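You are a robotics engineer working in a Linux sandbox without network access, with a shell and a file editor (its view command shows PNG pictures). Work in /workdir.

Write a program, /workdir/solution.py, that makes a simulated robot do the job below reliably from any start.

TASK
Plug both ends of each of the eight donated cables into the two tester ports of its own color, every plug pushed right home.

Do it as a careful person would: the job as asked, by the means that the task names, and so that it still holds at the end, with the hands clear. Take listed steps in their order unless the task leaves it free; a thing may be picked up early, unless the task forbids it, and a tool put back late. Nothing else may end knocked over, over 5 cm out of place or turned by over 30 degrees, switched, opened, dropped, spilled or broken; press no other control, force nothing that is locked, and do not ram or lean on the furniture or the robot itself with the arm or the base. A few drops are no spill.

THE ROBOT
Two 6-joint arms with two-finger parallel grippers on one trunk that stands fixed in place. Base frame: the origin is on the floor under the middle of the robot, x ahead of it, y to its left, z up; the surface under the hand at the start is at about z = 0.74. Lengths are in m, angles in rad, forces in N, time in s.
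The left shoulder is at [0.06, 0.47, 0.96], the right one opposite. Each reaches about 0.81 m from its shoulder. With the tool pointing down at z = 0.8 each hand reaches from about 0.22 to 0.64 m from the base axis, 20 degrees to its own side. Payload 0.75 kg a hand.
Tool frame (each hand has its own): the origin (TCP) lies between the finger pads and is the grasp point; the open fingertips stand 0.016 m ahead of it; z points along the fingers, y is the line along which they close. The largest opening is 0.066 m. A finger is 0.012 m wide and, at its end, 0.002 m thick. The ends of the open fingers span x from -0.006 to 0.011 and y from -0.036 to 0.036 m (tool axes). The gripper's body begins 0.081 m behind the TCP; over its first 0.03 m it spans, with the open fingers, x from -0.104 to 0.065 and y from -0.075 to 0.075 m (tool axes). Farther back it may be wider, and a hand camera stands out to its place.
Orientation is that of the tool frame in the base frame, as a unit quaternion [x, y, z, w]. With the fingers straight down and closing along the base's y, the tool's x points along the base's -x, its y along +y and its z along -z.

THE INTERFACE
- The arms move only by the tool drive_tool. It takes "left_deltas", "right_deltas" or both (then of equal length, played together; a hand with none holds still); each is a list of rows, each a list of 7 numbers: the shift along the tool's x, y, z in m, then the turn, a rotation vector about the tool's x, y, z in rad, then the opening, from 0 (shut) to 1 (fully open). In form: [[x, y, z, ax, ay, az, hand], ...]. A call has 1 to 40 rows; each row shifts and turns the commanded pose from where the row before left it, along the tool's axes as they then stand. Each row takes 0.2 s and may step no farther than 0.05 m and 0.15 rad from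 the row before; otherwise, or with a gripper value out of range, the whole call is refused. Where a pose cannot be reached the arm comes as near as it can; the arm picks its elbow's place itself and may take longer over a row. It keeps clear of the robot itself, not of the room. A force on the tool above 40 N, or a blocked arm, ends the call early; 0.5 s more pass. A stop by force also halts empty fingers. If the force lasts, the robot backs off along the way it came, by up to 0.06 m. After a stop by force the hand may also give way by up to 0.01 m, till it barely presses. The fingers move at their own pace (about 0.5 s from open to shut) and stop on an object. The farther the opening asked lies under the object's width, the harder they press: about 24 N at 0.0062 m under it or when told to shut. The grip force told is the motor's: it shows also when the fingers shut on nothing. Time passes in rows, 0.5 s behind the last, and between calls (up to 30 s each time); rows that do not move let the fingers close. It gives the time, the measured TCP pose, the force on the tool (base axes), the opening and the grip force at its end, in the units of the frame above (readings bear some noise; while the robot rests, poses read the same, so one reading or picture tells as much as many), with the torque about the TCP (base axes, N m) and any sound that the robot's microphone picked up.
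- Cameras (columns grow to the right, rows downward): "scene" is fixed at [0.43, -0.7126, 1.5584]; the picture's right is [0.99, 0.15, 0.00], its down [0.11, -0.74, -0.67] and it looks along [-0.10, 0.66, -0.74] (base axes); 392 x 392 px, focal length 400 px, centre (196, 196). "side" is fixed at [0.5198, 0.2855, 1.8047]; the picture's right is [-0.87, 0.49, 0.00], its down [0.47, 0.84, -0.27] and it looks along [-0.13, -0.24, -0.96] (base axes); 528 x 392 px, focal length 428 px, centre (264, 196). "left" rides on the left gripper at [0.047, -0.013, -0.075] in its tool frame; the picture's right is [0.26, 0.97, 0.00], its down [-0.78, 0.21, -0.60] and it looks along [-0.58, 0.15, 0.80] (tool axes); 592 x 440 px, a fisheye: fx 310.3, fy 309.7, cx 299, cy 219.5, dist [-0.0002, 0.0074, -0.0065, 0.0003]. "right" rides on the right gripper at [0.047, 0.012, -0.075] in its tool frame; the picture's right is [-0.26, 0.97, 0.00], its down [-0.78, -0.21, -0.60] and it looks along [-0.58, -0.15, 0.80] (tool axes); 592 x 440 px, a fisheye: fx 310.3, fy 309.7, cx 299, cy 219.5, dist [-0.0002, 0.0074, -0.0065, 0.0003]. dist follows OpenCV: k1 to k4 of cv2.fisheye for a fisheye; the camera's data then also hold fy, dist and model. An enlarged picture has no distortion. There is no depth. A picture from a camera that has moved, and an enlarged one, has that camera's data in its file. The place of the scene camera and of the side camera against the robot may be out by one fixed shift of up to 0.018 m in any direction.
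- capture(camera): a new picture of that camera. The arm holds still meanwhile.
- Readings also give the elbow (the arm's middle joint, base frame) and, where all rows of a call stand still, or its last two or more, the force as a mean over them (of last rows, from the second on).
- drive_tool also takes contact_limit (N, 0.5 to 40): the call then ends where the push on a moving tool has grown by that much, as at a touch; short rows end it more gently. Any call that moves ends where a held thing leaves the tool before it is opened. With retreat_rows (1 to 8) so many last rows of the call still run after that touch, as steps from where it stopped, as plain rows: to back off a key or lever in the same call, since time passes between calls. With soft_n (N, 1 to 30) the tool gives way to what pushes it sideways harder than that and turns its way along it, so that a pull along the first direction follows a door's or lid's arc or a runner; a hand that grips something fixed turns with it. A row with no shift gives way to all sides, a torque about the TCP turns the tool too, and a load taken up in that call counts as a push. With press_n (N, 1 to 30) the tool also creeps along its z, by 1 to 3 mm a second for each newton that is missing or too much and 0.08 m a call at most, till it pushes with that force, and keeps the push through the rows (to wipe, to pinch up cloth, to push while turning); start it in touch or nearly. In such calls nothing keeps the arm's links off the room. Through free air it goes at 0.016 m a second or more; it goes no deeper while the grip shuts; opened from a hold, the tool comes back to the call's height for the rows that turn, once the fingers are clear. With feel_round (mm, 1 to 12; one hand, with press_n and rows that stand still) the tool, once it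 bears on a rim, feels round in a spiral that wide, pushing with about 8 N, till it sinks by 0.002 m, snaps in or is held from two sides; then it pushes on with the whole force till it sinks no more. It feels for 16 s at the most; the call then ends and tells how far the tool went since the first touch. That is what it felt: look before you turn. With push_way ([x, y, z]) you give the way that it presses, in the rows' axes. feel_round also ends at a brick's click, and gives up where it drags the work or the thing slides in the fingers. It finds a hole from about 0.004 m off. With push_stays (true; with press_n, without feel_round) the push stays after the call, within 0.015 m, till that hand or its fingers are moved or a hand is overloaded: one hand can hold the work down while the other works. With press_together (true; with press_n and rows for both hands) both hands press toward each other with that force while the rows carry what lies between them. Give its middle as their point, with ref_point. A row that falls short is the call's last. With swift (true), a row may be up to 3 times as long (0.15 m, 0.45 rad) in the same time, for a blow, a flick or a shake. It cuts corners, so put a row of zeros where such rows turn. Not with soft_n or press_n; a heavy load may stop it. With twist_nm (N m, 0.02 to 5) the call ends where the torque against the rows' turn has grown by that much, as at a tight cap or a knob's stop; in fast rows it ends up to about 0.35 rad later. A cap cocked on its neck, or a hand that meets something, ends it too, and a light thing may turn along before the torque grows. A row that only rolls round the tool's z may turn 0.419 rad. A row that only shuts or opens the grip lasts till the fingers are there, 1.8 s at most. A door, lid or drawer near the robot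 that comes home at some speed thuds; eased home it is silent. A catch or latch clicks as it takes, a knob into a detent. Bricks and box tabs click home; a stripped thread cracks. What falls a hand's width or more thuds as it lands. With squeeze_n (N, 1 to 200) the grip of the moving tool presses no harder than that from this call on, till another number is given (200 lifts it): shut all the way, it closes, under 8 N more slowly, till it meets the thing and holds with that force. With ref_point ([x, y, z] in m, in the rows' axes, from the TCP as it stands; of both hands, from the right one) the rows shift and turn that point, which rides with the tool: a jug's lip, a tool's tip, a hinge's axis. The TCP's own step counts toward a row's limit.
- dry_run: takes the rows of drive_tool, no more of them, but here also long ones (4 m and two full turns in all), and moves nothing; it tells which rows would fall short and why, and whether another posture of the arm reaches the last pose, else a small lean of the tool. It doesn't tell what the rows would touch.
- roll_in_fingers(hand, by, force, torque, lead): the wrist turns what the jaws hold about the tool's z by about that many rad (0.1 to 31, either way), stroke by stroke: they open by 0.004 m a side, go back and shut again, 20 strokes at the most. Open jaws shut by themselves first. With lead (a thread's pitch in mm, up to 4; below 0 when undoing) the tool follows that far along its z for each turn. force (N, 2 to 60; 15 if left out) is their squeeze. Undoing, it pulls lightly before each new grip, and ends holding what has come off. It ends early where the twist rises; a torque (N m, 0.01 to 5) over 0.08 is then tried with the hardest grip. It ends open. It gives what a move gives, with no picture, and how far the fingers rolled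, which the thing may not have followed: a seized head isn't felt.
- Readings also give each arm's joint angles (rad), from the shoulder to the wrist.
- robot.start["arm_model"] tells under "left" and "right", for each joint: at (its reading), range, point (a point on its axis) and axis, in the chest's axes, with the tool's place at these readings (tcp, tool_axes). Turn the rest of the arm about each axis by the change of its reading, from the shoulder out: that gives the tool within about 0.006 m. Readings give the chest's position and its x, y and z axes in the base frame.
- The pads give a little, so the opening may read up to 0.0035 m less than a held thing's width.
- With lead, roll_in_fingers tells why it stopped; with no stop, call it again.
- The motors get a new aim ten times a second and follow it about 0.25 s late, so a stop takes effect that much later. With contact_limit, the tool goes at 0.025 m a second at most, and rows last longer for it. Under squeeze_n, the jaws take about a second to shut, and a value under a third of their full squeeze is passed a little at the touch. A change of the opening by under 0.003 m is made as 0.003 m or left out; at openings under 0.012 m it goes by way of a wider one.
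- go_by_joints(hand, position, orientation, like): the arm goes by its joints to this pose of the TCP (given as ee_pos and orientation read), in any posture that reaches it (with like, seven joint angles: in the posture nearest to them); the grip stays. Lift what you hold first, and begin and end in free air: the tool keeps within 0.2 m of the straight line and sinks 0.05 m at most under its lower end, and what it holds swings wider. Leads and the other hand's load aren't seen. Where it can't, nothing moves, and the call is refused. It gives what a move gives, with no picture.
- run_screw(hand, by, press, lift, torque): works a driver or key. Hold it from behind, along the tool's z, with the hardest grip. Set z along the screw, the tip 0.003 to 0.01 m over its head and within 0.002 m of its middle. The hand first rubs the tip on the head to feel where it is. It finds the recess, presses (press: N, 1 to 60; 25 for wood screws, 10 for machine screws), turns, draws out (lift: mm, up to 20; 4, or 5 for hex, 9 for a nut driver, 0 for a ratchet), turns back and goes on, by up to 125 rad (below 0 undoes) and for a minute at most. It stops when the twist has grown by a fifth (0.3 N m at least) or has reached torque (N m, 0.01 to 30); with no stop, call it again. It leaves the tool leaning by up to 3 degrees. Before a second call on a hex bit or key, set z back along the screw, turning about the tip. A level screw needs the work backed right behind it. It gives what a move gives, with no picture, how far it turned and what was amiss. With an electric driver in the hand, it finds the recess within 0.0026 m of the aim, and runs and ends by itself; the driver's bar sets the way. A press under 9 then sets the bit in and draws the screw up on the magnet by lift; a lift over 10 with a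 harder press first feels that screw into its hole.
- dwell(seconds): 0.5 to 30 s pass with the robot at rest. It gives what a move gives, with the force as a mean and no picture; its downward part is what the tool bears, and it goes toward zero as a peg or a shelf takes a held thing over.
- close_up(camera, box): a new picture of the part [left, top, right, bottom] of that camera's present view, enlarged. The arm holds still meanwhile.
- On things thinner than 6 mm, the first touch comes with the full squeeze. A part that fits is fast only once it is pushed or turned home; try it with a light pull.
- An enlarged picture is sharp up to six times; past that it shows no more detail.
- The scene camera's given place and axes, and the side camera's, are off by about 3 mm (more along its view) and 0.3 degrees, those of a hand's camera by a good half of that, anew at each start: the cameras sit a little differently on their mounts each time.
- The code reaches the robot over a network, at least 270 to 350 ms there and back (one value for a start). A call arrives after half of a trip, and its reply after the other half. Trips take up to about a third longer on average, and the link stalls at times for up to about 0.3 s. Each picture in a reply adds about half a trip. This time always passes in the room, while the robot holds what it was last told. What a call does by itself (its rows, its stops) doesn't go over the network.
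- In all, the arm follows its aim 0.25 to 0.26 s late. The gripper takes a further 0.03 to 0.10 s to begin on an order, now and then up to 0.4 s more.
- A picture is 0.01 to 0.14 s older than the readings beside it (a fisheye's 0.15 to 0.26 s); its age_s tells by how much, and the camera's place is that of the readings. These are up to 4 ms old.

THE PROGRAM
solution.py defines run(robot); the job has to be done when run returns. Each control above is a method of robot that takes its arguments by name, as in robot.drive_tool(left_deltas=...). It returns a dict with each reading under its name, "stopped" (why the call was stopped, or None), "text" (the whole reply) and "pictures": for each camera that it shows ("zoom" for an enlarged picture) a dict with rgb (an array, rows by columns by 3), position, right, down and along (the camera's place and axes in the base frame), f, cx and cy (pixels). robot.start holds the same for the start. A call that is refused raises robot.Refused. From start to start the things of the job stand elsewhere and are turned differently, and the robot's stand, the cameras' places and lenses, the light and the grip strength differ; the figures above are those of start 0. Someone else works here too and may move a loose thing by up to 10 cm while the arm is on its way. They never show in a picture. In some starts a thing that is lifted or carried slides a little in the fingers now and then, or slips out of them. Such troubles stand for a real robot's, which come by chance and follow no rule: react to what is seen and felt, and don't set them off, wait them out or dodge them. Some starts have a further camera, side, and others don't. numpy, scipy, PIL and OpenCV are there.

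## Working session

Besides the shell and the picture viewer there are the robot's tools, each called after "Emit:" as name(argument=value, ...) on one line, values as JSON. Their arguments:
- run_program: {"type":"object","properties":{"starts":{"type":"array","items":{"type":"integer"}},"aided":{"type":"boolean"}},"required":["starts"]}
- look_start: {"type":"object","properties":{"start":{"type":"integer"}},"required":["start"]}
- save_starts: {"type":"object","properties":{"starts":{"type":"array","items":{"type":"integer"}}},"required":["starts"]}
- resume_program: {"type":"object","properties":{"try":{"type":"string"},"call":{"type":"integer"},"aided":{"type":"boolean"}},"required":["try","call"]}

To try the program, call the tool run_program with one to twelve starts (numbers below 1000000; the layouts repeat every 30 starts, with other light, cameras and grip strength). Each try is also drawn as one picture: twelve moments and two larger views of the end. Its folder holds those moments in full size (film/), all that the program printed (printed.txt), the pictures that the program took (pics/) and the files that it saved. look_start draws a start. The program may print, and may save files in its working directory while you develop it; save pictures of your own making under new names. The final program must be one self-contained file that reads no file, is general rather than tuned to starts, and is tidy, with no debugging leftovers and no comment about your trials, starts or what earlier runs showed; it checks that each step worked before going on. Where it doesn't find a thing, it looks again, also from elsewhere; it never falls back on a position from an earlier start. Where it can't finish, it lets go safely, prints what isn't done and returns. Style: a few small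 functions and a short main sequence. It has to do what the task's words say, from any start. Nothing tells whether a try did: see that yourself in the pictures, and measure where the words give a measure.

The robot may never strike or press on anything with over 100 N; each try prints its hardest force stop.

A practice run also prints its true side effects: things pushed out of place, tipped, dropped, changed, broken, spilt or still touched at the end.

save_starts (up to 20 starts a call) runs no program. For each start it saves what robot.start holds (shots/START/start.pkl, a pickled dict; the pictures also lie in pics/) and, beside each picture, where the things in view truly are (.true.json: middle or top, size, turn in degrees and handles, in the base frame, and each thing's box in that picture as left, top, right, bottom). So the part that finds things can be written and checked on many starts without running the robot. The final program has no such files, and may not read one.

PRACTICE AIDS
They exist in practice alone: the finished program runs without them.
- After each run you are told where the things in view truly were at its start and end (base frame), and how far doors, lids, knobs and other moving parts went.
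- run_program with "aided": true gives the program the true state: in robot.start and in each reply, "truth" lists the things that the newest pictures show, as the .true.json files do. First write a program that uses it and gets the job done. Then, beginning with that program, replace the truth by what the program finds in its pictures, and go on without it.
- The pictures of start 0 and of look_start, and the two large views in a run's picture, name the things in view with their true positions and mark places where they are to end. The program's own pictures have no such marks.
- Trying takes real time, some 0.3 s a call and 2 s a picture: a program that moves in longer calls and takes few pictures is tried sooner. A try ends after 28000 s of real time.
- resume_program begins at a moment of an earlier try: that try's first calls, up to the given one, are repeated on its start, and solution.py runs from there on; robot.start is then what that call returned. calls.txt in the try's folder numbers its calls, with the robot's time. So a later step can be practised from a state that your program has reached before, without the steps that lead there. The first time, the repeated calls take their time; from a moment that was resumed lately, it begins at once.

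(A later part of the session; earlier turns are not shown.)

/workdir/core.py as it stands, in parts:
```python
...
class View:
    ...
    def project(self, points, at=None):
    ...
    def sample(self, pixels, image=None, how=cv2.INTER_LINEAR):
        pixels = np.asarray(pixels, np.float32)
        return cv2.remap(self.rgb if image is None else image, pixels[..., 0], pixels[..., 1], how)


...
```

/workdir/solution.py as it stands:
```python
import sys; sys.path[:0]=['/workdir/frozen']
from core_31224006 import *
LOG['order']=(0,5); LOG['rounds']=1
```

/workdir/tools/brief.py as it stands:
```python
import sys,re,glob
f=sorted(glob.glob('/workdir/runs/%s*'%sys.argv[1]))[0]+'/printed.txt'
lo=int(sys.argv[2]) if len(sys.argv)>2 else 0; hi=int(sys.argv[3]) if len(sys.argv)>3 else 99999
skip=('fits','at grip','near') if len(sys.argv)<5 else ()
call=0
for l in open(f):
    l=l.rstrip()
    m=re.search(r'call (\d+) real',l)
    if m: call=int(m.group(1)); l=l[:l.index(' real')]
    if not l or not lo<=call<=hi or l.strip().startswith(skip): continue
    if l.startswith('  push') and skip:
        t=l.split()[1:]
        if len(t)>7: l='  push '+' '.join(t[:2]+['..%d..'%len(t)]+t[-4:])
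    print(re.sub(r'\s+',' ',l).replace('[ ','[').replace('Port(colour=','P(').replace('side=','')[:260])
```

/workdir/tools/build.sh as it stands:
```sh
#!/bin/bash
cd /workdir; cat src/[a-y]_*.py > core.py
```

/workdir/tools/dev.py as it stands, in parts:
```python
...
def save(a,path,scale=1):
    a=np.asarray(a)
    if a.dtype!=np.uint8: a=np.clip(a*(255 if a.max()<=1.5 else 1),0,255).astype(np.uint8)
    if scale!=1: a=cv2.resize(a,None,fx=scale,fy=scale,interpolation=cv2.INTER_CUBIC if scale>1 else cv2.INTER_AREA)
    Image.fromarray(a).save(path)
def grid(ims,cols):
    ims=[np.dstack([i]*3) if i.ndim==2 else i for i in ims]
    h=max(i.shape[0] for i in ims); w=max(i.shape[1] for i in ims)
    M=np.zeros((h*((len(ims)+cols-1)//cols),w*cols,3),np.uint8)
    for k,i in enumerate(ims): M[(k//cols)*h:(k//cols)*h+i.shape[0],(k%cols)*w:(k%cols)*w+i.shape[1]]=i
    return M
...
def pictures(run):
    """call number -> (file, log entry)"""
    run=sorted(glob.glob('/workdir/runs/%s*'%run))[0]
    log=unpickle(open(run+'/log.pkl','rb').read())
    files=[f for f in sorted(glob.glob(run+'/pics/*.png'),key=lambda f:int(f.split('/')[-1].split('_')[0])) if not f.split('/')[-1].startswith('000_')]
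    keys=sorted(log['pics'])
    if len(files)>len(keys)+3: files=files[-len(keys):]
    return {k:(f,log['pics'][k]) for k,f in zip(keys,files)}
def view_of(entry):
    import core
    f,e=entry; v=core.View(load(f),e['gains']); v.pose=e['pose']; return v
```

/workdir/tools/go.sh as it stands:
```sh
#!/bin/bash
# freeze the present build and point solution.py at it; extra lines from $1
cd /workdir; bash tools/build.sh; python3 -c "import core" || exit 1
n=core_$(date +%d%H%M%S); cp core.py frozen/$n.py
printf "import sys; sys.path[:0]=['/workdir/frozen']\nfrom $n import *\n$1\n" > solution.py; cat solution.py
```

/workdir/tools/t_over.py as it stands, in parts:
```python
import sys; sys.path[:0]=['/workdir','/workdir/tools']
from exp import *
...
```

Emit:
run_program(starts=[0,3,4,6])

```text
start 0: the program crashed; ended at 110 s after 67 calls; force stops 0; side effects: red cable a is still touched; picture: runs/025_start0/film.png
truly, at the start (base frame, m): red cable middle [0.286, 0.201, 0.743]; red plug middle [0.386, 0.23, 0.745], turned -86.0 degrees; red plug middle [0.382, 0.185, 0.745], turned -86.0 degrees; blue cable middle [0.327, 0.289, 0.743]; blue plug middle [0.396, 0.358, 0.747], turned -58.0 degrees; blue plug middle [0.425, 0.323, 0.747], turned -58.0 degrees; yellow cable middle [0.35, 0.147, 0.743]; yellow plug middle [0.447, 0.177, 0.746], turned -85.0 degrees; yellow plug middle [0.445, 0.132, 0.746], turned -85.0 degrees; green cable middle [0.306, -0.05, 0.743]; green plug middle [0.4, -0.025, 0.746], turned -88.0 degrees; green plug middle [0.408, -0.069, 0.746], turned -88.0 degrees; orange cable middle [0.302, 0.032, 0.743]; orange plug middle [0.41, 0.058, 0.747], turned -87.0 degrees; orange plug middle [0.406, 0.013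, 0.747], turned -87.0 degrees; white cable middle [0.296, -0.175, 0.743]
truly, at the end (base frame, m): red cable middle [0.352, 0.294, 0.757]; red plug middle [0.471, 0.318, 0.792], turned -90.0 degrees; red plug middle [0.393, 0.191, 0.745], turned -136.0 degrees; blue cable middle [0.205, 0.372, 0.743]; blue plug middle [0.306, 0.36, 0.747], turned -107.0 degrees; blue plug middle [0.294, 0.343, 0.747], turned -89.0 degrees; yellow cable middle [0.35, 0.146, 0.743]; yellow plug middle [0.447, 0.176, 0.746], turned -82.0 degrees; yellow plug middle [0.445, 0.132, 0.746], turned -85.0 degrees; green cable middle [0.306, -0.05, 0.743]; green plug middle [0.4, -0.025, 0.746], turned -88.0 degrees; green plug middle [0.408, -0.069, 0.746], turned -88.0 degrees; orange cable middle [0.302, 0.032, 0.743]; orange plug middle [0.41, 0.058, 0.747], turned -87.0 degrees; orange plug middle [0.406, 0.013, 0.747], turned -87.0 degrees; white cable middle [0.296, -0.175, 0.743]
                                                                                           
                                                                                                    
                                                                                                    
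                                                                                                    
                                                                                                    
                                                                                                    
                                                                                                    
                                                                                                    
                                                                                                    

Traceback (most recent call last):
  File "/workdir/frozen/core_31224006.py", line 1470, in run
    _run(Counted(robot))
    ~~~~^^^^^^^^^^^^^^^^
  File "/workdir/frozen/core_31224006.py", line 1390, in run
    if all([plug_cable(bench, colour) for colour in LOG.get("order", ORDER)]):
            ~~~~~~~~~~^^^^^^^^^^^^^^^
  File "/workdir/frozen/core_31224006.py", line 1371, in plug_cable
    next_step(bench, colour)
    ~~~~~~~~~^^^^^^^^^^^^^^^
  File "/workdir/frozen/core_31224006.py", line 1303, in next_step
    plug_in(bench, mine[0], port)
    ~~~~~~~^^^^^^^^^^^^^^^^^^^^^^
  File "/workdir/frozen/core_31224006.py", line 1277, in plug_in
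    insert(hand, port, roll, bench.shut_lanes(plug.colour))
    ~~~~~~^^^^^^^^^^^^^^^^^^^^^^^^^^^^^^^^^^^^^^^^^^^^^^^^^
  File "/workdir/frozen/core_31224006.py", line 1103, in insert
    push(hand, port, roll, aside, approach(hand, port, roll, aside))
    ~~~~^^^^^^^^^^^^^^^^^^^^^^^^^^^^^^^^^^^^^^^^^^^^^^^^^^^^^^^^^^^^
  File "/workdir/frozen/core_31224006.py", line 1077, in push
    trace += " %.1f,%.1f,%.1f@%d/%d%s" % (*(1000 * tip_offset(hand, port)), force, np.linalg.norm(hand.wrench[:3]), "w" * sideways.any())  #DEV
                                                                                                                    ~~~~^~~~~~~~~~~~~~~~
TypeError: can't multiply sequence by non-int of type 'numpy.bool'

start 3: the program crashed; ended at 104 s after 63 calls; force stops 0; side effects: red cable a is still touched; picture: runs/025_start3/film.png
truly, at the start (base frame, m): red cable middle [0.329, 0.213, 0.743]; red plug middle [0.433, 0.222, 0.745], turned -97.0 degrees; red plug middle [0.42, 0.178, 0.745], turned -97.0 degrees; blue cable middle [0.344, 0.341, 0.743]; blue plug middle [0.441, 0.355, 0.747], turned -95.0 degrees; blue plug middle [0.443, 0.31, 0.747], turned -95.0 degrees; yellow cable middle [0.323, 0.099, 0.743]; yellow plug middle [0.417, 0.139, 0.746], turned -79.0 degrees; yellow plug middle [0.419, 0.093, 0.746], turned -79.0 degrees; green cable middle [0.285, -0.054, 0.743]; green plug middle [0.384, -0.058, 0.746], turned -106.0 degrees; green plug middle [0.375, -0.103, 0.746], turned -107.0 degrees; orange cable middle [0.27, 0.019, 0.743]; orange plug middle [0.379, 0.038, 0.747], turned -90.0 degrees; orange plug middle [0.373, -0.007, 0.747], turned -92.0 degrees; white cable middle [0.356, -0.161, 0.743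]
truly, at the end (base frame, m): red cable middle [0.365, 0.272, 0.76]; red plug middle [0.471, 0.316, 0.792], turned -90.0 degrees; red plug middle [0.434, 0.177, 0.745], turned -127.0 degrees; blue cable middle [0.255, 0.396, 0.743]; blue plug middle [0.361, 0.363, 0.747], turned -118.0 degrees; blue plug middle [0.295, 0.303, 0.747], turned -130.0 degrees; yellow cable middle [0.323, 0.099, 0.743]; yellow plug middle [0.417, 0.139, 0.746], turned -79.0 degrees; yellow plug middle [0.419, 0.093, 0.746], turned -79.0 degrees; green cable middle [0.285, -0.054, 0.743]; green plug middle [0.384, -0.058, 0.746], turned -106.0 degrees; green plug middle [0.375, -0.103, 0.746], turned -107.0 degrees; orange cable middle [0.27, 0.019, 0.743]; orange plug middle [0.379, 0.038, 0.747], turned -90.0 degrees; orange plug middle [0.373, -0.007, 0.747], turned -92.0 degrees; white cable middle [0.356, -0.161, 0.743]
                                                                                           
                                                                                                    
                                                                                                    
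                                                                                                    
                                                                                                    
                                                                                                    
                                                                                                    
                                                                                                    
                                                                                                    

Traceback (most recent call last):
  File "/workdir/frozen/core_31224006.py", line 1470, in run
    _run(Counted(robot))
    ~~~~^^^^^^^^^^^^^^^^
  File "/workdir/frozen/core_31224006.py", line 1390, in run
    if all([plug_cable(bench, colour) for colour in LOG.get("order", ORDER)]):
            ~~~~~~~~~~^^^^^^^^^^^^^^^
  File "/workdir/frozen/core_31224006.py", line 1371, in plug_cable
    next_step(bench, colour)
    ~~~~~~~~~^^^^^^^^^^^^^^^
  File "/workdir/frozen/core_31224006.py", line 1303, in next_step
    plug_in(bench, mine[0], port)
    ~~~~~~~^^^^^^^^^^^^^^^^^^^^^^
  File "/workdir/frozen/core_31224006.py", line 1277, in plug_in
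    insert(hand, port, roll, bench.shut_lanes(plug.colour))
    ~~~~~~^^^^^^^^^^^^^^^^^^^^^^^^^^^^^^^^^^^^^^^^^^^^^^^^^
  File "/workdir/frozen/core_31224006.py", line 1103, in insert
    push(hand, port, roll, aside, approach(hand, port, roll, aside))
    ~~~~^^^^^^^^^^^^^^^^^^^^^^^^^^^^^^^^^^^^^^^^^^^^^^^^^^^^^^^^^^^^
  File "/workdir/frozen/core_31224006.py", line 1077, in push
    trace += " %.1f,%.1f,%.1f@%d/%d%s" % (*(1000 * tip_offset(hand, port)), force, np.linalg.norm(hand.wrench[:3]), "w" * sideways.any())  #DEV
                                                                                                                    ~~~~^~~~~~~~~~~~~~~~
TypeError: can't multiply sequence by non-int of type 'numpy.bool'

start 4: the program crashed; ended at 107 s after 62 calls; force stops 0; side effects: red cable a is still touched; picture: runs/025_start4/film.png
truly, at the start (base frame, m): red cable middle [0.323, 0.209, 0.747]; red plug middle [0.424, 0.217, 0.746], turned -100.0 degrees; red plug middle [0.416, 0.175, 0.746], turned -99.0 degrees; blue cable middle [0.367, 0.241, 0.743]; blue plug middle [0.432, 0.313, 0.747], turned -57.0 degrees; blue plug middle [0.463, 0.28, 0.747], turned -55.0 degrees; yellow cable middle [0.393, 0.184, 0.744]; yellow plug middle [0.497, 0.196, 0.746], turned -91.0 degrees; yellow plug middle [0.48, 0.153, 0.746], turned -94.0 degrees; green cable middle [0.377, -0.063, 0.743]; green plug middle [0.472, -0.042, 0.746], turned -91.0 degrees; green plug middle [0.477, -0.087, 0.746], turned -91.0 degrees; orange cable middle [0.368, 0.016, 0.743]; orange plug middle [0.478, 0.038, 0.747], turned -90.0 degrees; orange plug middle [0.472, -0.007, 0.747], turned -90.0 degrees; white cable middle [0.323, -0.161, 0.743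]
truly, at the end (base frame, m): red cable middle [0.403, 0.28, 0.763]; red plug middle [0.52, 0.318, 0.791], turned -90.0 degrees; red plug middle [0.45, 0.171, 0.746], turned -135.0 degrees; blue cable middle [0.259, 0.299, 0.743]; blue plug middle [0.353, 0.318, 0.747], turned -89.0 degrees; blue plug middle [0.359, 0.301, 0.747], turned -79.0 degrees; yellow cable middle [0.39, 0.179, 0.743]; yellow plug middle [0.49, 0.197, 0.746], turned -92.0 degrees; yellow plug middle [0.483, 0.149, 0.746], turned -92.0 degrees; green cable middle [0.377, -0.063, 0.743]; green plug middle [0.472, -0.042, 0.746], turned -91.0 degrees; green plug middle [0.477, -0.087, 0.746], turned -91.0 degrees; orange cable middle [0.368, 0.016, 0.743]; orange plug middle [0.478, 0.038, 0.747], turned -90.0 degrees; orange plug middle [0.472, -0.007, 0.747], turned -90.0 degrees; white cable middle [0.323, -0.161, 0.743]
                                                                                           
                                                                                                    
                                                                                                    
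                                                                                                    
                                                                                                    
                                                                                                    
                                                                                                    
                                                                                                    
                                                                                                    

Traceback (most recent call last):
  File "/workdir/frozen/core_31224006.py", line 1470, in run
    _run(Counted(robot))
    ~~~~^^^^^^^^^^^^^^^^
  File "/workdir/frozen/core_31224006.py", line 1390, in run
    if all([plug_cable(bench, colour) for colour in LOG.get("order", ORDER)]):
            ~~~~~~~~~~^^^^^^^^^^^^^^^
  File "/workdir/frozen/core_31224006.py", line 1371, in plug_cable
    next_step(bench, colour)
    ~~~~~~~~~^^^^^^^^^^^^^^^
  File "/workdir/frozen/core_31224006.py", line 1303, in next_step
    plug_in(bench, mine[0], port)
    ~~~~~~~^^^^^^^^^^^^^^^^^^^^^^
  File "/workdir/frozen/core_31224006.py", line 1277, in plug_in
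    insert(hand, port, roll, bench.shut_lanes(plug.colour))
    ~~~~~~^^^^^^^^^^^^^^^^^^^^^^^^^^^^^^^^^^^^^^^^^^^^^^^^^
  File "/workdir/frozen/core_31224006.py", line 1103, in insert
    push(hand, port, roll, aside, approach(hand, port, roll, aside))
    ~~~~^^^^^^^^^^^^^^^^^^^^^^^^^^^^^^^^^^^^^^^^^^^^^^^^^^^^^^^^^^^^
  File "/workdir/frozen/core_31224006.py", line 1077, in push
    trace += " %.1f,%.1f,%.1f@%d/%d%s" % (*(1000 * tip_offset(hand, port)), force, np.linalg.norm(hand.wrench[:3]), "w" * sideways.any())  #DEV
                                                                                                                    ~~~~^~~~~~~~~~~~~~~~
TypeError: can't multiply sequence by non-int of type 'numpy.bool'

start 6: the program crashed; ended at 104 s after 62 calls; force stops 0; side effects: red cable a is still touched; picture: runs/025_start6/film.png
truly, at the start (base frame, m): red cable middle [0.329, 0.136, 0.744]; red plug middle [0.423, 0.173, 0.745], turned -74.0 degrees; red plug middle [0.428, 0.128, 0.745], turned -74.0 degrees; blue cable middle [0.25, 0.178, 0.743]; blue plug middle [0.345, 0.201, 0.747], turned -90.0 degrees; blue plug middle [0.352, 0.156, 0.747], turned -90.0 degrees; yellow cable middle [0.314, 0.061, 0.743]; yellow plug middle [0.413, 0.083, 0.746], turned -90.0 degrees; yellow plug middle [0.408, 0.038, 0.746], turned -90.0 degrees; green cable middle [0.343, -0.157, 0.744]; green plug middle [0.439, -0.134, 0.746], turned -89.0 degrees; green plug middle [0.443, -0.178, 0.746], turned -90.0 degrees; orange cable middle [0.295, -0.012, 0.743]; orange plug middle [0.406, 0.003, 0.747], turned -94.0 degrees; orange plug middle [0.397, -0.042, 0.747], turned -94.0 degrees; white cable middle [0.289, -0.206, 0.743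]
truly, at the end (base frame, m): red cable middle [0.36, 0.216, 0.764]; red plug middle [0.472, 0.268, 0.792], turned -90.0 degrees; red plug middle [0.431, 0.132, 0.745], turned -101.0 degrees; blue cable middle [0.236, 0.158, 0.743]; blue plug middle [0.292, 0.238, 0.747], turned -51.0 degrees; blue plug middle [0.341, 0.188, 0.747], turned -64.0 degrees; yellow cable middle [0.314, 0.061, 0.743]; yellow plug middle [0.413, 0.083, 0.746], turned -90.0 degrees; yellow plug middle [0.408, 0.038, 0.746], turned -90.0 degrees; green cable middle [0.343, -0.157, 0.744]; green plug middle [0.439, -0.134, 0.746], turned -89.0 degrees; green plug middle [0.443, -0.178, 0.746], turned -90.0 degrees; orange cable middle [0.295, -0.012, 0.743]; orange plug middle [0.406, 0.003, 0.747], turned -94.0 degrees; orange plug middle [0.397, -0.042, 0.747], turned -94.0 degrees; white cable middle [0.289, -0.206, 0.743]
                                                                                           
                                                                                                    
                                                                                                    
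                                                                                                    
                                                                                                    
                                                                                                    
                                                                                                    
                                                                                                    
                                                                                                    

Traceback (most recent call last):
  File "/workdir/frozen/core_31224006.py", line 1470, in run
    _run(Counted(robot))
    ~~~~^^^^^^^^^^^^^^^^
  File "/workdir/frozen/core_31224006.py", line 1390, in run
    if all([plug_cable(bench, colour) for colour in LOG.get("order", ORDER)]):
            ~~~~~~~~~~^^^^^^^^^^^^^^^
  File "/workdir/frozen/core_31224006.py", line 1371, in plug_cable
    next_step(bench, colour)
    ~~~~~~~~~^^^^^^^^^^^^^^^
  File "/workdir/frozen/core_31224006.py", line 1303, in next_step
    plug_in(bench, mine[0], port)
    ~~~~~~~^^^^^^^^^^^^^^^^^^^^^^
  File "/workdir/frozen/core_31224006.py", line 1277, in plug_in
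    insert(hand, port, roll, bench.shut_lanes(plug.colour))
    ~~~~~~^^^^^^^^^^^^^^^^^^^^^^^^^^^^^^^^^^^^^^^^^^^^^^^^^
  File "/workdir/frozen/core_31224006.py", line 1103, in insert
    push(hand, port, roll, aside, approach(hand, port, roll, aside))
    ~~~~^^^^^^^^^^^^^^^^^^^^^^^^^^^^^^^^^^^^^^^^^^^^^^^^^^^^^^^^^^^^
  File "/workdir/frozen/core_31224006.py", line 1077, in push
    trace += " %.1f,%.1f,%.1f@%d/%d%s" % (*(1000 * tip_offset(hand, port)), force, np.linalg.norm(hand.wrench[:3]), "w" * sideways.any())  #DEV
                                                                                                                    ~~~~^~~~~~~~~~~~~~~~
TypeError: can't multiply sequence by non-int of type 'numpy.bool'
```

```bash
cd /workdir && sed -i 's/"w" \* sideways.any())/"w" * bool(sideways.any()))/' src/f_act.py && bash tools/go.sh "LOG['order']=(0,5); LOG['rounds']=1"
```

```text
import sys; sys.path[:0]=['/workdir/frozen']
from core_31224652 import *
LOG['order']=(0,5); LOG['rounds']=1
```

Emit:
run_program(starts=[0,3,4,6])

```text
start 0: the program ran to its end; ended at 317 s after 205 calls; force stops 0; side effects: none; picture: runs/026_start0/film.png
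truly, at the start (base frame, m): red cable middle [0.286, 0.201, 0.743]; red plug middle [0.386, 0.23, 0.745], turned -86.0 degrees; red plug middle [0.382, 0.185, 0.745], turned -86.0 degrees; blue cable middle [0.327, 0.289, 0.743]; blue plug middle [0.396, 0.358, 0.747], turned -58.0 degrees; blue plug middle [0.425, 0.323, 0.747], turned -58.0 degrees; yellow cable middle [0.35, 0.147, 0.743]; yellow plug middle [0.447, 0.177, 0.746], turned -85.0 degrees; yellow plug middle [0.445, 0.132, 0.746], turned -85.0 degrees; green cable middle [0.306, -0.05, 0.743]; green plug middle [0.4, -0.025, 0.746], turned -88.0 degrees; green plug middle [0.408, -0.069, 0.746], turned -88.0 degrees; orange cable middle [0.302, 0.032, 0.743]; orange plug middle [0.41, 0.058, 0.747], turned -87.0 degrees; orange plug middle [0.406, 0.013, 0.747], turned -87.0 degrees; white cable middle [0.296, -0.175, 0.743]
truly, at the end (base frame, m): red cable middle [0.385, 0.292, 0.77]; red plug middle [0.48, 0.317, 0.792], turned -90.0 degrees; red plug middle [0.479, 0.272, 0.792], turned -90.0 degrees; blue cable middle [0.211, 0.375, 0.743]; blue plug middle [0.313, 0.357, 0.747], turned -109.0 degrees; blue plug middle [0.293, 0.335, 0.747], turned -95.0 degrees; yellow cable middle [0.35, 0.145, 0.743]; yellow plug middle [0.448, 0.175, 0.746], turned -82.0 degrees; yellow plug middle [0.445, 0.132, 0.746], turned -85.0 degrees; green cable middle [0.306, -0.05, 0.743]; green plug middle [0.4, -0.025, 0.746], turned -88.0 degrees; green plug middle [0.408, -0.069, 0.746], turned -88.0 degrees; orange cable middle [0.302, 0.032, 0.743]; orange plug middle [0.41, 0.058, 0.747], turned -87.0 degrees; orange plug middle [0.406, 0.013, 0.747], turned -87.0 degrees; white cable middle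 [0.388, -0.153, 0.773]

start 3: the program ran to its end; ended at 327 s after 213 calls; force stops 0; side effects: none; picture: runs/026_start3/film.png
truly, at the start (base frame, m): red cable middle [0.329, 0.213, 0.743]; red plug middle [0.433, 0.222, 0.745], turned -97.0 degrees; red plug middle [0.42, 0.178, 0.745], turned -97.0 degrees; blue cable middle [0.344, 0.341, 0.743]; blue plug middle [0.441, 0.355, 0.747], turned -95.0 degrees; blue plug middle [0.443, 0.31, 0.747], turned -95.0 degrees; yellow cable middle [0.323, 0.099, 0.743]; yellow plug middle [0.417, 0.139, 0.746], turned -79.0 degrees; yellow plug middle [0.419, 0.093, 0.746], turned -79.0 degrees; green cable middle [0.285, -0.054, 0.743]; green plug middle [0.384, -0.058, 0.746], turned -106.0 degrees; green plug middle [0.375, -0.103, 0.746], turned -107.0 degrees; orange cable middle [0.27, 0.019, 0.743]; orange plug middle [0.379, 0.038, 0.747], turned -90.0 degrees; orange plug middle [0.373, -0.007, 0.747], turned -92.0 degrees; white cable middle [0.356, -0.161, 0.743]
truly, at the end (base frame, m): red cable middle [0.385, 0.292, 0.772]; red plug middle [0.48, 0.318, 0.792], turned -90.0 degrees; red plug middle [0.479, 0.272, 0.792], turned -90.0 degrees; blue cable middle [0.26, 0.414, 0.743]; blue plug middle [0.361, 0.365, 0.747], turned -127.0 degrees; blue plug middle [0.29, 0.321, 0.747], turned -132.0 degrees; yellow cable middle [0.323, 0.099, 0.743]; yellow plug middle [0.417, 0.139, 0.746], turned -79.0 degrees; yellow plug middle [0.419, 0.093, 0.746], turned -79.0 degrees; green cable middle [0.285, -0.054, 0.743]; green plug middle [0.384, -0.058, 0.746], turned -106.0 degrees; green plug middle [0.375, -0.103, 0.746], turned -107.0 degrees; orange cable middle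 [0.27, 0.019, 0.743]; orange plug middle [0.379, 0.038, 0.747], turned -90.0 degrees; orange plug middle [0.373, -0.007, 0.747], turned -92.0 degrees; white cable middle [0.389, -0.153, 0.773]

start 4: the program ran to its end; ended at 344 s after 210 calls; force stops 0; side effects: none; picture: runs/026_start4/film.png
truly, at the start (base frame, m): red cable middle [0.323, 0.209, 0.747]; red plug middle [0.424, 0.217, 0.746], turned -100.0 degrees; red plug middle [0.416, 0.175, 0.746], turned -99.0 degrees; blue cable middle [0.367, 0.241, 0.743]; blue plug middle [0.432, 0.313, 0.747], turned -57.0 degrees; blue plug middle [0.463, 0.28, 0.747], turned -55.0 degrees; yellow cable middle [0.393, 0.184, 0.744]; yellow plug middle [0.497, 0.196, 0.746], turned -91.0 degrees; yellow plug middle [0.48, 0.153, 0.746], turned -94.0 degrees; green cable middle [0.377, -0.063, 0.743]; green plug middle [0.472, -0.042, 0.746], turned -91.0 degrees; green plug middle [0.477, -0.087, 0.746], turned -91.0 degrees; orange cable middle [0.368, 0.016, 0.743]; orange plug middle [0.478, 0.038, 0.747], turned -90.0 degrees; orange plug middle [0.472, -0.007, 0.747], turned -90.0 degrees; white cable middle [0.323, -0.161, 0.743]
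truly, at the end (base frame, m): red cable middle [0.435, 0.291, 0.773]; red plug middle [0.53, 0.317, 0.792], turned -90.0 degrees; red plug middle [0.529, 0.272, 0.792], turned -90.0 degrees; blue cable middle [0.256, 0.316, 0.744]; blue plug middle [0.354, 0.331, 0.747], turned -88.0 degrees; blue plug middle [0.347, 0.33, 0.761], turned -68.0 degrees; yellow cable middle [0.39, 0.177, 0.743]; yellow plug middle [0.489, 0.197, 0.746], turned -92.0 degrees; yellow plug middle [0.484, 0.148, 0.746], turned -92.0 degrees; green cable middle [0.377, -0.062, 0.743]; green plug middle [0.472, -0.042, 0.746], turned -91.0 degrees; green plug middle [0.477, -0.087, 0.746], turned -94.0 degrees; orange cable middle [0.368, 0.016, 0.743]; orange plug middle [0.478, 0.038, 0.747], turned -90.0 degrees; orange plug middle [0.472, -0.007, 0.747], turned -90.0 degrees; white cable middle [0.439, -0.153, 0.771]

start 6: the program ran to its end; ended at 590 s after 287 calls; force stops 0; side effects: none; picture: runs/026_start6/film.png
truly, at the start (base frame, m): red cable middle [0.329, 0.136, 0.744]; red plug middle [0.423, 0.173, 0.745], turned -74.0 degrees; red plug middle [0.428, 0.128, 0.745], turned -74.0 degrees; blue cable middle [0.25, 0.178, 0.743]; blue plug middle [0.345, 0.201, 0.747], turned -90.0 degrees; blue plug middle [0.352, 0.156, 0.747], turned -90.0 degrees; yellow cable middle [0.314, 0.061, 0.743]; yellow plug middle [0.413, 0.083, 0.746], turned -90.0 degrees; yellow plug middle [0.408, 0.038, 0.746], turned -90.0 degrees; green cable middle [0.343, -0.157, 0.744]; green plug middle [0.439, -0.134, 0.746], turned -89.0 degrees; green plug middle [0.443, -0.178, 0.746], turned -90.0 degrees; orange cable middle [0.295, -0.012, 0.743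]; orange plug middle [0.406, 0.003, 0.747], turned -94.0 degrees; orange plug middle [0.397, -0.042, 0.747], turned -94.0 degrees; white cable middle [0.289, -0.206, 0.743]
truly, at the end (base frame, m): red cable middle [0.386, 0.255, 0.769]; red plug middle [0.48, 0.267, 0.791], turned -90.0 degrees; red plug middle [0.478, 0.222, 0.791], turned -90.0 degrees; blue cable middle [0.24, 0.154, 0.743]; blue plug middle [0.299, 0.225, 0.747], turned -59.0 degrees; blue plug middle [0.344, 0.191, 0.747], turned -60.0 degrees; yellow cable middle [0.314, 0.061, 0.743]; yellow plug middle [0.413, 0.083, 0.746], turned -90.0 degrees; yellow plug middle [0.408, 0.038, 0.746], turned -90.0 degrees; green cable middle [0.311, -0.241, 0.748]; green plug middle [0.323, -0.145, 0.746], turned -11.0 degrees; green plug middle [0.291, -0.185, 0.747], turned -55.0 degrees; orange cable middle [0.295, -0.012, 0.743]; orange plug middle [0.406, 0.003, 0.747], turned -94.0 degrees; orange plug middle [0.397, -0.042, 0.747], turned -94.0 degrees; white cable middle [0.348, -0.232, 0.765]
```

```bash
cd /workdir; for s in 0 3 4; do echo == $s; python3 tools/brief.py 026_start$s; done
```

```text
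== 0
red t=36 call 22
 survey 2 red(-106 250 0) red(-110 203 0) blu(-67 344 29) blu(-96 381 29) yel(-43 196 0)
 clear blue
 inspect network [-71. 343.2 6.1 -0.7 -1.1 31.5] share 0.88
 to [-215. 340.] left tilt 14 skew 0
 width 14.0 of 15.0 along -2.0 gaps [12. 12.]
red t=70 call 39
 survey 2 red(-106 250 0) red(-111 204 0) blu(-207 336 -15) blu(-181 378 -22) yel(-44 196 0)
 inspect USB-A [-108.6 251. 5.4 -0. 0. 3.7] share 0.94
 insert P(0, 1) left effort 26 tilt 20 roll 0
 width 15.9 of 17.0 along -2.0 gaps [12. 12.]
 measure [0.4 1.4 0.3 -0. -0.2 0. ] share 0.41
 measure [-0.1 -0. -0.1 -0. 0.1 0. ] share 0.42
 push 0.9,0.9,0.3@0/7 2.0,0.3,0.3@0/11 ..12.. 5.8,-0.0,0.2@8/23 8.3,0.2,-0.1@10/19 9.5,0.1,-0.0@9/19 SNAP
red t=140 call 87
 survey 2 red(-95 207 -37) blu(-202 358 0) blu(-182 377 -22) yel(-43 196 7)
 inspect USB-C [-97.5 208.5 5.1 0. -0. -40.6] share 0.94
 insert P(0, -1) left effort 26 tilt 20 roll 0
 width 13.0 of 14.0 along -2.0 gaps [12. 12.]
 measure [0.8 1. 0.5 -0. -0.2 0. ] share 0.36
 measure [-0.1 0.3 0.2 -0. -0.2 -0. ] share 0.37
 push -0.4,0.0,-0.1@0/11 0.1,-0.2,-0.1@0/9 ..10.. 2.0,-0.4,-0.4@8/22 3.9,-0.1,-0.3@10/19 6.2,0.1,-0.3@10/21 SNAP
red t=192 call 122
 port 1 [-0.3 0.3 -0. 0. 0. 0.4] share 0.30
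 port -1 [-0.3 0.3 -0.1 -0. -0. -0.2] share 0.28
white t=194 call 125
 survey 2 gre(-83 -49 0) gre(-92 -4 7) ora(-94 33 7) whi(-96 -156 7) whi(-112 -113 7) pin(-139 -209 -29) pin(-155 -245 -29)
 inspect USB-C [-99.5 -155.2 5.1 0. -0. 11.9] share 0.94
 insert P(5, -1) right effort 26 tilt 25 roll 0
 width 13.0 of 14.0 along -2.0 gaps [12. 12.]
 measure [0.1 1.3 0.1 -0. -0.4 -0. ] share 0.37
 measure [0.1 -0.2 0.1 -0. -0.4 0. ] share 0.34
 push -1.0,1.0,-0.4@0/10 -0.7,1.1,-0.4@0/9 ..10.. 1.9,0.7,-0.3@6/14 2.3,0.6,-0.4@9/20 5.3,0.2,-0.5@10/17 SNAP
white t=248 call 161
 survey 2 gre(-83 -49 0) gre(-92 -2 7) ora(-95 33 7) whi(-60 -77 29) pin(-157 -242 -22) pin(-137 -210 -29)
 inspect USB-C [-62.6 -77.8 5.1 0. 0. 33. ] share 0.94
 insert P(5, 1) right effort 27 tilt 29 roll 0
 width 12.7 of 14.0 along -2.0 gaps [12. 12.]
 measure [0. 0.8 0. -0. -0.3 -0. ] share 0.38
 measure [-0.1 0. -0.2 0. -0.3 -0. ] share 0.37
 push -0.9,0.9,-0.0@0/10 -0.3,0.7,-0.2@1/10 ..9.. 1.8,0.6,-0.5@6/10 2.1,0.6,-0.3@8/16 4.6,0.6,-0.2@10/14 SNAP
white t=310 call 201
 port 1 [-0.9 0.2 0.1 0. 0. -0.7] share 0.32
 port -1 [-1. 0.2 -0. -0. -0. -1.6] share 0.23
Not done: the blue plug in the left port isn't home.
Not done: the blue plug in the right port isn't home.
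Not done: the yellow plug in the left port isn't home.
Not done: the yellow plug in the right port isn't home.
Not done: the green plug in the left port isn't home.
Not done: the green plug in the right port isn't home.
Not done: the orange plug in the left port isn't home.
Not done: the orange plug in the right port isn't home.
Not done: the purple plug in the left port isn't home.
Not done: the purple plug in the right port isn't home.
Not done: the pink plug in the left port isn't home.
Not done: the pink plug in the right port isn't home.
cpu 18
== 3
red t=36 call 22
 survey 2 red(-59 242 -7) red(-69 197 -7) blu(-51 377 0) blu(-49 329 -7) yel(-86 156 7)
 clear blue
 inspect network [-53.2 330.3 6.9 0. -0. -5.1] share 0.94
 to [-215. 330.] left tilt 14 skew 0
 width 13.8 of 15.0 along -2.0 gaps [12. 12.]
red t=70 call 39
 survey 2 red(-70 197 -7) red(-59 242 -7) blu(-199 323 -45) blu(-125 385 -22) yel(-82 157 7) yel(-76 112 7)
 inspect USB-A [-61.4 242.1 5.4 0. -0. -7.2] share 0.94
 insert P(0, 1) left effort 26 tilt 14 roll 0
 width 15.9 of 17.0 along -2.0 gaps [12. 12.]
 measure [0.3 0.9 -0. 0. -0.1 0. ] share 0.39
 measure [-0.3 0.3 -0.1 -0. -0.3 0. ] share 0.39
 push -0.1,-0.2,0.2@0/8 0.6,-0.3,0.0@0/10 ..12.. 4.6,0.7,-0.0@9/22 7.6,0.7,0.1@10/19 9.3,0.6,0.0@8/21 SNAP
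red t=124 call 77
 survey 2 red(-51 194 -37) blu(-200 324 -45) blu(-126 385 -22) yel(-86 156 7)
 inspect USB-C [-54.6 196.3 5.1 0. -0. -38.9] share 0.94
 insert P(0, -1) left effort 26 tilt 20 roll 0
 width 12.7 of 14.0 along -2.0 gaps [12. 12.]
 measure [0.6 0.8 0.2 0. -0.3 -0. ] share 0.37
 measure [-0.3 0.5 -0.1 0. 0. -0. ] share 0.37
 push -0.7,-0.3,0.2@0/11 -0.3,-0.4,0.2@0/9 ..16.. 2.9,0.9,0.0@14/29 3.1,1.0,-0.0@16/31 6.5,0.9,0.2@17/25 SNAP
red t=185 call 118
 port 1 [0.4 0.1 -0. 0. 0. -0.2] share 0.29
 port -1 [0.4 0.1 -0. -0. -0. -0. ] share 0.28
white t=187 call 121
 survey 2 gre(-117 -83 -15) gre(-109 -38 -15) ora(-128 14 0) ora(-122 60 0) whi(-41 -125 -7) whi(-38 -171 -7) pur(-104 -304 -7) pin(-138 -260 -7) pin(-142 -215 -7)
 inspect USB-C [-43. -169. 5.1 0. 0. -3.9] share 0.94
 insert P(5, -1) right effort 27 tilt 25 roll 0
 width 12.7 of 14.0 along -2.0 gaps [12. 12.]
 measure [1. -0.5 0.4 -0. -0.5 0. ] share 0.37
 measure [0.1 0.1 0.2 0. -0.6 -0. ] share 0.37
 push -0.6,0.7,-0.7@0/10 -0.1,0.9,-0.7@1/9 ..11.. 2.8,1.5,-1.0@8/19 3.0,1.6,-1.1@10/17 5.5,1.5,-0.8@12/17 SNAP
white t=244 call 159
 survey 2 gre(-117 -83 -15) gre(-109 -38 -15) ora(-129 14 0) ora(-122 60 0) whi(-38 -124 0) pur(-103 -304 -7) pin(-139 -260 -7) pin(-142 -215 -7)
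 inspect USB-C [-42.3 -124.3 5.1 0. 0. 1. ] share 0.94
 insert P(5, 1) right effort 28 tilt 29 roll 0
 width 13.0 of 14.0 along -2.0 gaps [12. 12.]
 measure [0. -0.7 0.3 -0. -0.6 0. ] share 0.31
 measure [0.5 0.1 0.6 -0. -0.8 0. ] share 0.37
 push -0.6,1.1,-0.1@0/10 -0.1,1.5,-0.1@0/8 ..15.. 3.4,1.8,-0.3@11/16 3.8,2.0,-0.4@13/18 6.3,1.6,-0.2@14/16 SNAP
white t=320 call 209
 port 1 [-0.5 -0.1 0. -0. 0. -0.3] share 0.28
 port -1 [-1.3 0.1 -0.1 -0. -0. 0.2] share 0.23
Not done: the blue plug in the left port isn't home.
Not done: the blue plug in the right port isn't home.
Not done: the yellow plug in the left port isn't home.
Not done: the yellow plug in the right port isn't home.
Not done: the green plug in the left port isn't home.
Not done: the green plug in the right port isn't home.
Not done: the orange plug in the left port isn't home.
Not done: the orange plug in the right port isn't home.
Not done: the purple plug in the left port isn't home.
Not done: the purple plug in the right port isn't home.
Not done: the pink plug in the left port isn't home.
Not done: the pink plug in the right port isn't home.
cpu 19
== 4
red t=37 call 22
 survey 2 red(-117 237 -7) red(-126 194 -7) blu(-111 333 29) blu(-80 300 37) yel(-44 215 0)
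 clear blue
 inspect network [-83.5 299.7 6.9 0. -0. 35.5] share 0.93
 to [-215. 300.] left tilt 14 skew 0
 width 13.8 of 15.0 along -2.0 gaps [12. 12.]
 missed by 16 36
red t=71 call 38
 survey 2 red(-132 235 0) red(-129 192 0) yel(-54 216 0)
 inspect USB-A [-134.6 235.8 5.4 0. 0. -0.2] share 0.94
 insert P(0, 1) left effort 26 tilt 20 roll 0
 width 15.9 of 17.0 along -2.0 gaps [12. 6.]
 measure [0.4 -0.1 0.2 0. -0.3 -0. ] share 0.41
 measure [0.4 -0.8 -0.2 -0. -0.1 0. ] share 0.41
 push 1.0,-0.9,0.2@0/9 1.5,-1.1,0.2@0/11 ..12.. 6.7,-0.7,0.1@9/18 8.4,-0.7,-0.0@9/22 9.8,-0.8,-0.1@9/22 SNAP
red t=125 call 75
 survey 2 red(-99 186 -45) blu(-184 351 22) yel(-53 216 -7)
 clear blue
 inspect network [-185.6 345.6 19.8 -0.2 3.7 27.2] share 0.72
 to [-215. 350.] left tilt 0 skew 0
 width 13.8 of 15.0 along 1.0 gaps [3. 3.5]
red t=156 call 90
 survey 2 red(-98 187 -52) yel(-54 217 0)
 missed by 8 95
 inspect USB-C [-99.4 188.4 5.1 -0. 0. -49.3] share 0.94
 insert P(0, -1) left effort 26 tilt 25 roll 0
 width 12.9 of 14.0 along -2.0 gaps [12. 12.]
 measure [1.2 0.5 0.5 -0. 0.2 0. ] share 0.38
 measure [-0.3 -0.3 -0.2 -0. 0.1 0. ] share 0.38
 push 0.2,-0.2,0.2@0/9 1.3,-0.1,0.2@0/12 ..10.. 4.1,0.1,-0.1@7/15 4.2,0.1,-0.1@7/20 6.6,0.3,-0.2@9/18 SNAP
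red t=211 call 126
 port 1 [0.2 0.2 -0. -0. 0. -0.1] share 0.28
 port -1 [0.7 0.1 0. -0. 0. -0. ] share 0.28
white t=213 call 129
 survey 2 gre(-64 -67 0) ora(-73 58 0) ora(-80 14 0) whi(-119 -135 15) whi(-136 -93 15) pin(-101 -243 0) pin(-110 -198 0)
 inspect USB-C [-122. -135. 5.1 0. -0. 15.7] share 0.94
 insert P(5, -1) right effort 28 tilt 29 roll 0
 width 12.9 of 14.0 along -2.0 gaps [12. 12.]
 measure [1.5 0.3 0.6 -0. -0.7 0. ] share 0.39
 measure [0.5 0.7 -0. -0. -0.5 -0. ] share 0.38
 push -0.3,1.3,0.2@0/12 0.5,1.7,0.3@0/13 ..12.. 2.9,1.6,0.2@8/16 3.2,1.6,0.2@9/21 5.1,1.6,0.2@11/18 SNAP
white t=274 call 167
 survey 2 gre(-63 -67 -7) ora(-73 58 0) ora(-81 13 0) whi(-123 -83 37) pin(-102 -243 0) pin(-110 -199 0)
 inspect USB-C [-125.3 -82.4 5.1 0. -0. 39.1] share 0.94
 insert P(5, 1) right effort 30 tilt 29 roll 0
 width 12.9 of 14.0 along -2.0 gaps [12. 12.]
 measure [0. 1. 0.1 -0. -0.7 0. ] share 0.38
 measure [0. 0.1 -0.6 -0. -0.1 -0. ] share 0.38
 push -1.3,1.4,-0.1@0/13 -1.0,1.5,-0.1@0/13 ..14.. 1.9,1.2,-0.7@8/16 3.8,1.3,-0.4@10/13 5.4,1.1,-0.2@9/19 SNAP
white t=337 call 206
 port 1 [-1.4 0.2 -0. -0. -0. -0.4] share 0.29
 port -1 [-1.5 0.1 -0.1 -0. -0. 0.6] share 0.22
Not done: the blue plug in the left port isn't home.
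Not done: the blue plug in the right port isn't home.
Not done: the yellow plug in the left port isn't home.
Not done: the yellow plug in the right port isn't home.
Not done: the green plug in the left port isn't home.
Not done: the green plug in the right port isn't home.
Not done: the orange plug in the left port isn't home.
Not done: the orange plug in the right port isn't home.
Not done: the purple plug in the left port isn't home.
Not done: the purple plug in the right port isn't home.
Not done: the pink plug in the left port isn't home.
Not done: the pink plug in the right port isn't home.
cpu 21
```

```bash
cd /workdir && python3 tools/brief.py 026_start6
```

```text
red t=37 call 22
 survey 2 red(-69 244 15) red(-62 198 15) blu(-149 272 0) blu(-143 225 0) yel(-87 107 0) yel(-83 152 0)
 clear blue
 inspect network [-151.1 271.5 6.9 0. 0. 0.5] share 0.94
 to [-215. 270.] left tilt 7 skew 0
 width 13.8 of 15.0 along -2.0 gaps [12. 12.]
red t=71 call 39
 survey 2 red(-69 244 15) red(-62 198 15) blu(-195 276 22) blu(-152 222 7) yel(-87 107 0) yel(-82 152 0)
 inspect USB-A [-72.1 244. 5.4 0. -0. 16.1] share 0.94
 insert P(0, 1) left effort 26 tilt 20 roll 0
 width 15.8 of 17.0 along -2.0 gaps [12. 12.]
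 measure [0.1 -0.5 -0.2 0. -0.2 -0. ] share 0.41
 measure [0.4 0.3 0.2 0. -0.1 -0. ] share 0.41
 push 0.1,0.4,-0.7@0/8 1.0,0.4,-0.4@0/8 ..13.. 7.2,0.9,-0.4@10/15 7.6,0.9,-0.5@9/17 9.2,0.6,-0.4@11/21 SNAP
red t=135 call 83
 survey 2 red(-63 200 -7) blu(-194 296 37) blu(-152 252 22) yel(-86 107 0) yel(-80 152 0)
 inspect USB-C [-65.2 201.7 5.1 0. -0. -6.4] share 0.94
 insert P(0, -1) left effort 26 tilt 20 roll 0
 width 12.8 of 14.0 along -2.0 gaps [12. 12.]
 measure [0.2 -0.7 0.1 0. -0.4 0. ] share 0.36
 measure [-0.4 -0.1 -1. 0. -2.4 0. ] share 0.35
 push -1.7,0.9,-0.4@0/8 -0.3,0.5,-0.2@2/8 ..9.. 2.1,0.2,-0.3@6/18 2.9,0.1,-0.4@7/17 4.5,0.1,-0.3@8/17 SNAP
red t=186 call 117
 port 1 [-0.3 0.2 -0.1 0. -0. 1.1] share 0.29
 port -1 [-2.1 0.1 -0.2 -0. -0. 0.3] share 0.36
white t=188 call 120
 survey 2 gre(-48 -108 0) gre(-51 -63 0) ora(-104 29 0) whi(-105 -164 0) whi(-111 -121 -7) pin(-144 -253 7) pin(-157 -209 7)
 clear green
 inspect video [-51. -107.9 5.9 -0. -0. -0.4] share 0.92
 to [-215. -110.] right tilt 14 skew 0
 width 19.8 of 21.0 along -2.0 gaps [12. 12.]
white t=220 call 136
 survey 2 gre(-195 -71 -7) gre(-207 -107 0) ora(-103 29 0) whi(-227 -149 0) whi(-312 -213 82) pin(-143 -253 7) pin(-157 -209 7)
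 spread
 inspect USB-C [-229.3 -148.5 5.1 -0. -0. -0.7] share 0.74
 to [-225. -30.] right tilt 0 skew 0
 width 12.8 of 14.0 along -2.0 gaps [12. 12.]
white t=251 call 152
 survey 2 gre(-203 -107 0) gre(-194 -71 -7) ora(-104 29 0) whi(-245 -125 -37) whi(-222 -33 22) pin(-144 -253 7) pin(-157 -209 7)
 inspect USB-C [-244.9 -126. 6.7 -1.3 19.7 -41.9] share 0.78
 to [-135. -160.] right tilt 14 skew 0
 width 12.8 of 14.0 along -2.0 gaps [10.5 12. ]
white t=280 call 167
 survey 2 gre(-172 -105 29) gre(-190 -73 22) ora(-104 29 0) whi(-131 -157 -7) whi(-212 -53 82) pin(-143 -252 7) pin(-157 -209 7)
 clear green
 inspect video [-174.4 -106.2 5.9 -0. -0. 33.7] share 0.91
 to [-215. -110.] right tilt 7 skew 0
 width 19.8 of 21.0 along -2.0 gaps [12. 12.]
white t=308 call 182
 survey 2 gre(-201 -75 0) gre(-208 -113 0) ora(-104 29 0) whi(-183 -141 -15) whi(-212 -47 52) pin(-143 -253 7) pin(-157 -209 7)
 inspect USB-C [-186.4 -139.9 5.1 0. 0. -11.9] share 0.81
 insert P(5, -1) right effort 26 tilt 20 roll 0
 width 12.8 of 14.0 along -2.0 gaps [12. 12.]
 measure [-0.1 0.7 0.2 -0. -0.2 -0. ] share 0.30
 measure [-0.1 0.1 -0.9 0. 7.6 0. ] share 0.25
 push -0.5,0.6,-0.8@0/9 -0.5,0.7,-0.9@1/11 ..13.. 2.8,1.1,-1.1@13/22 3.3,1.0,-1.0@15/23 6.2,1.2,-0.9@17/17 SNAP
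white t=368 call 221
 survey 2 gre(-104 -110 59) gre(-161 -79 59) ora(-105 29 0) whi(-199 -64 135) pin(-143 -253 7) pin(-151 -209 7)
 clear green
 inspect video [-106.5 -111.1 5.9 0. 0. 61.1] share 0.94
 to [-215. -120.] right tilt 14 skew 0
 width 19.8 of 21.0 along -2.0 gaps [12. 12.]
white t=402 call 237
 survey 2 gre(-170 -72 75) gre(-200 -112 37) ora(-104 29 0) whi(-270 -125 157) pin(-143 -253 7) pin(-156 -210 7)
 inspect USB-C [-270.5 -125.9 8.1 -20.1 6.1 158.1] share 0.79
 inspect USB-C [-270.2 -126.1 8.3 -20. 4.5 158.3] share 0.80
 SETBACK there is no place to lay the plug
white t=419 call 247
 port 1 [0. 0. 0. 0. 0. 0.] share 0.00
 port -1 [-0.5 0.2 -0.1 -0. -0. -1.2] share 0.23
 survey 2 gre(-170 -72 82) gre(-201 -114 37) ora(-103 29 0) whi(-270 -126 157) pin(-143 -252 7) pin(-156 -210 7)
 inspect USB-C [-270.6 -126. 8.2 -20.2 5.6 158.1] share 0.80
 inspect USB-C [-270.5 -125.8 8.3 -20. 4.5 158.3] share 0.82
 SETBACK there is no place to lay the plug
white t=468 call 260
 port 1 [0. 0. 0. 0. 0. 0.] share 0.00
 port -1 [-0.6 0.2 -0. -0. 0. -1.1] share 0.24
 survey 2 gre(-170 -72 82) gre(-201 -114 37) ora(-104 29 0) whi(-270 -125 157) pin(-143 -253 7) pin(-156 -210 7)
 inspect USB-C [-271.2 -125.5 7.6 -20.6 7.2 157.9] share 0.78
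 inspect USB-C [-270.3 -125.9 8.3 -19.9 5. 158.2] share 0.79
 SETBACK there is no place to lay the plug
white t=515 call 273
 port 1 [0. 0. 0. 0. 0. 0.] share 0.00
 port -1 [-0.3 0.3 -0. -0. -0. -1.4] share 0.23
 survey 2 gre(-170 -72 82) gre(-201 -114 37) ora(-104 29 0) whi(-270 -125 157) pin(-143 -253 7) pin(-156 -211 0)
 inspect USB-C [-270.5 -126. 8.3 -20.1 4.5 158.3] share 0.81
 inspect USB-C [-270.2 -126. 8.5 -20. 4.5 158.3] share 0.82
 SETBACK there is no place to lay the plug
Not done: the blue plug in the left port isn't home.
Not done: the blue plug in the right port isn't home.
Not done: the yellow plug in the left port isn't home.
Not done: the yellow plug in the right port isn't home.
Not done: the green plug in the left port isn't home.
Not done: the green plug in the right port isn't home.
Not done: the orange plug in the left port isn't home.
Not done: the orange plug in the right port isn't home.
Not done: the white plug in the left port isn't home.
Not done: the purple plug in the left port isn't home.
Not done: the purple plug in the right port isn't home.
Not done: the pink plug in the left port isn't home.
Not done: the pink plug in the right port isn't home.
cpu 125
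```

```bash
cd /workdir && cat tools/t_over.py | head -30; cat > tools/maps.py <<'EOF'
"""usage: maps.py run calls [y0 y1] [cols] -> v/a.png: top views of full pictures"""
import sys; sys.path[:0]=['/workdir','/workdir/tools']
from dev import *
import core
P=pictures(sys.argv[1]); want=set()
for part in sys.argv[2].split(','):
    a=[int(x) for x in part.split('-')]; want|=set(range(a[0],a[-1]+1))
y0,y1=(float(sys.argv[3]),float(sys.argv[4])) if len(sys.argv)>4 else (-450,450)
cols=int(sys.argv[5]) if len(sys.argv)>5 else 3
ims=[]; last=-9
for n,(f,e) in P.items():
    if n in want and e['kind']=='look' and abs(e['tool'][2,3]-0.19)<0.015 and e['tool'][0,3]<-0.235:
        v=view_of((f,e)); x,y=np.meshgrid(np.arange(20,-380,-1.)/1000,np.arange(y1,y0,-1.)/1000,indexing='ij')
        im=v.sample(v.project(np.dstack([x,y,0*x+0.004]))); im=(np.clip(im/np.percentile(im,99.5),0,1)*255).astype(np.uint8)
        for yy in range(int(np.ceil(y0/100))*100,int(y1),100): cv2.putText(im,str(yy),(int(y1-yy)-10,395),0,0.35,(0,255,255),1); cv2.line(im,(int(y1-yy),380),(int(y1-yy),386),(0,255,255))
        for xx in (100,200,300): cv2.line(im,(0,20+xx),(6,20+xx),(0,255,255))
        cv2.putText(im,str(n),(3,15),0,0.5,(0,255,255),1); ims.append(im)
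save(grid(ims,cols),'v/a.png'); print(len(ims))
EOF
python3 tools/maps.py 026_start6 120-246 -330 90 4
```

```text
import sys; sys.path[:0]=['/workdir','/workdir/tools']
from exp import *
from dev import *
ims=[]
for s in range(30):
    x,y=np.indices((300,760))*0.00125+np.array([-0.36,-0.475])[:,None,None]
    out=np.zeros((300,760,3),np.float32); best=np.full((300,760),1e9)
    for side in ('left','right'):
        v=View(load('shots/%d/pics/000_%s.png'%(s,side))); locate_tester(v)
        P=np.dstack([x,y,np.full(x.shape,0.004)]); px=v.project(P); rgb=v.sample(px)
        d=np.linalg.norm(P-v.pose[:3,3],axis=2)+10*(~v.inside(px))+5*(cv2.GaussianBlur(rgb.max(2),(0,0),3)<0.2)
        m=d<best; out[m]=rgb[m]; best[m]=d[m]
    im=(np.clip(out[::-1,::-1],0,1)*255).astype(np.uint8).copy()
    cv2.putText(im,str(s),(5,25),0,0.8,(255,255,0),2); ims.append(im)
for k in range(3): save(grid(ims[10*k:10*k+10],2),'v/over%d.png'%k)
7
```

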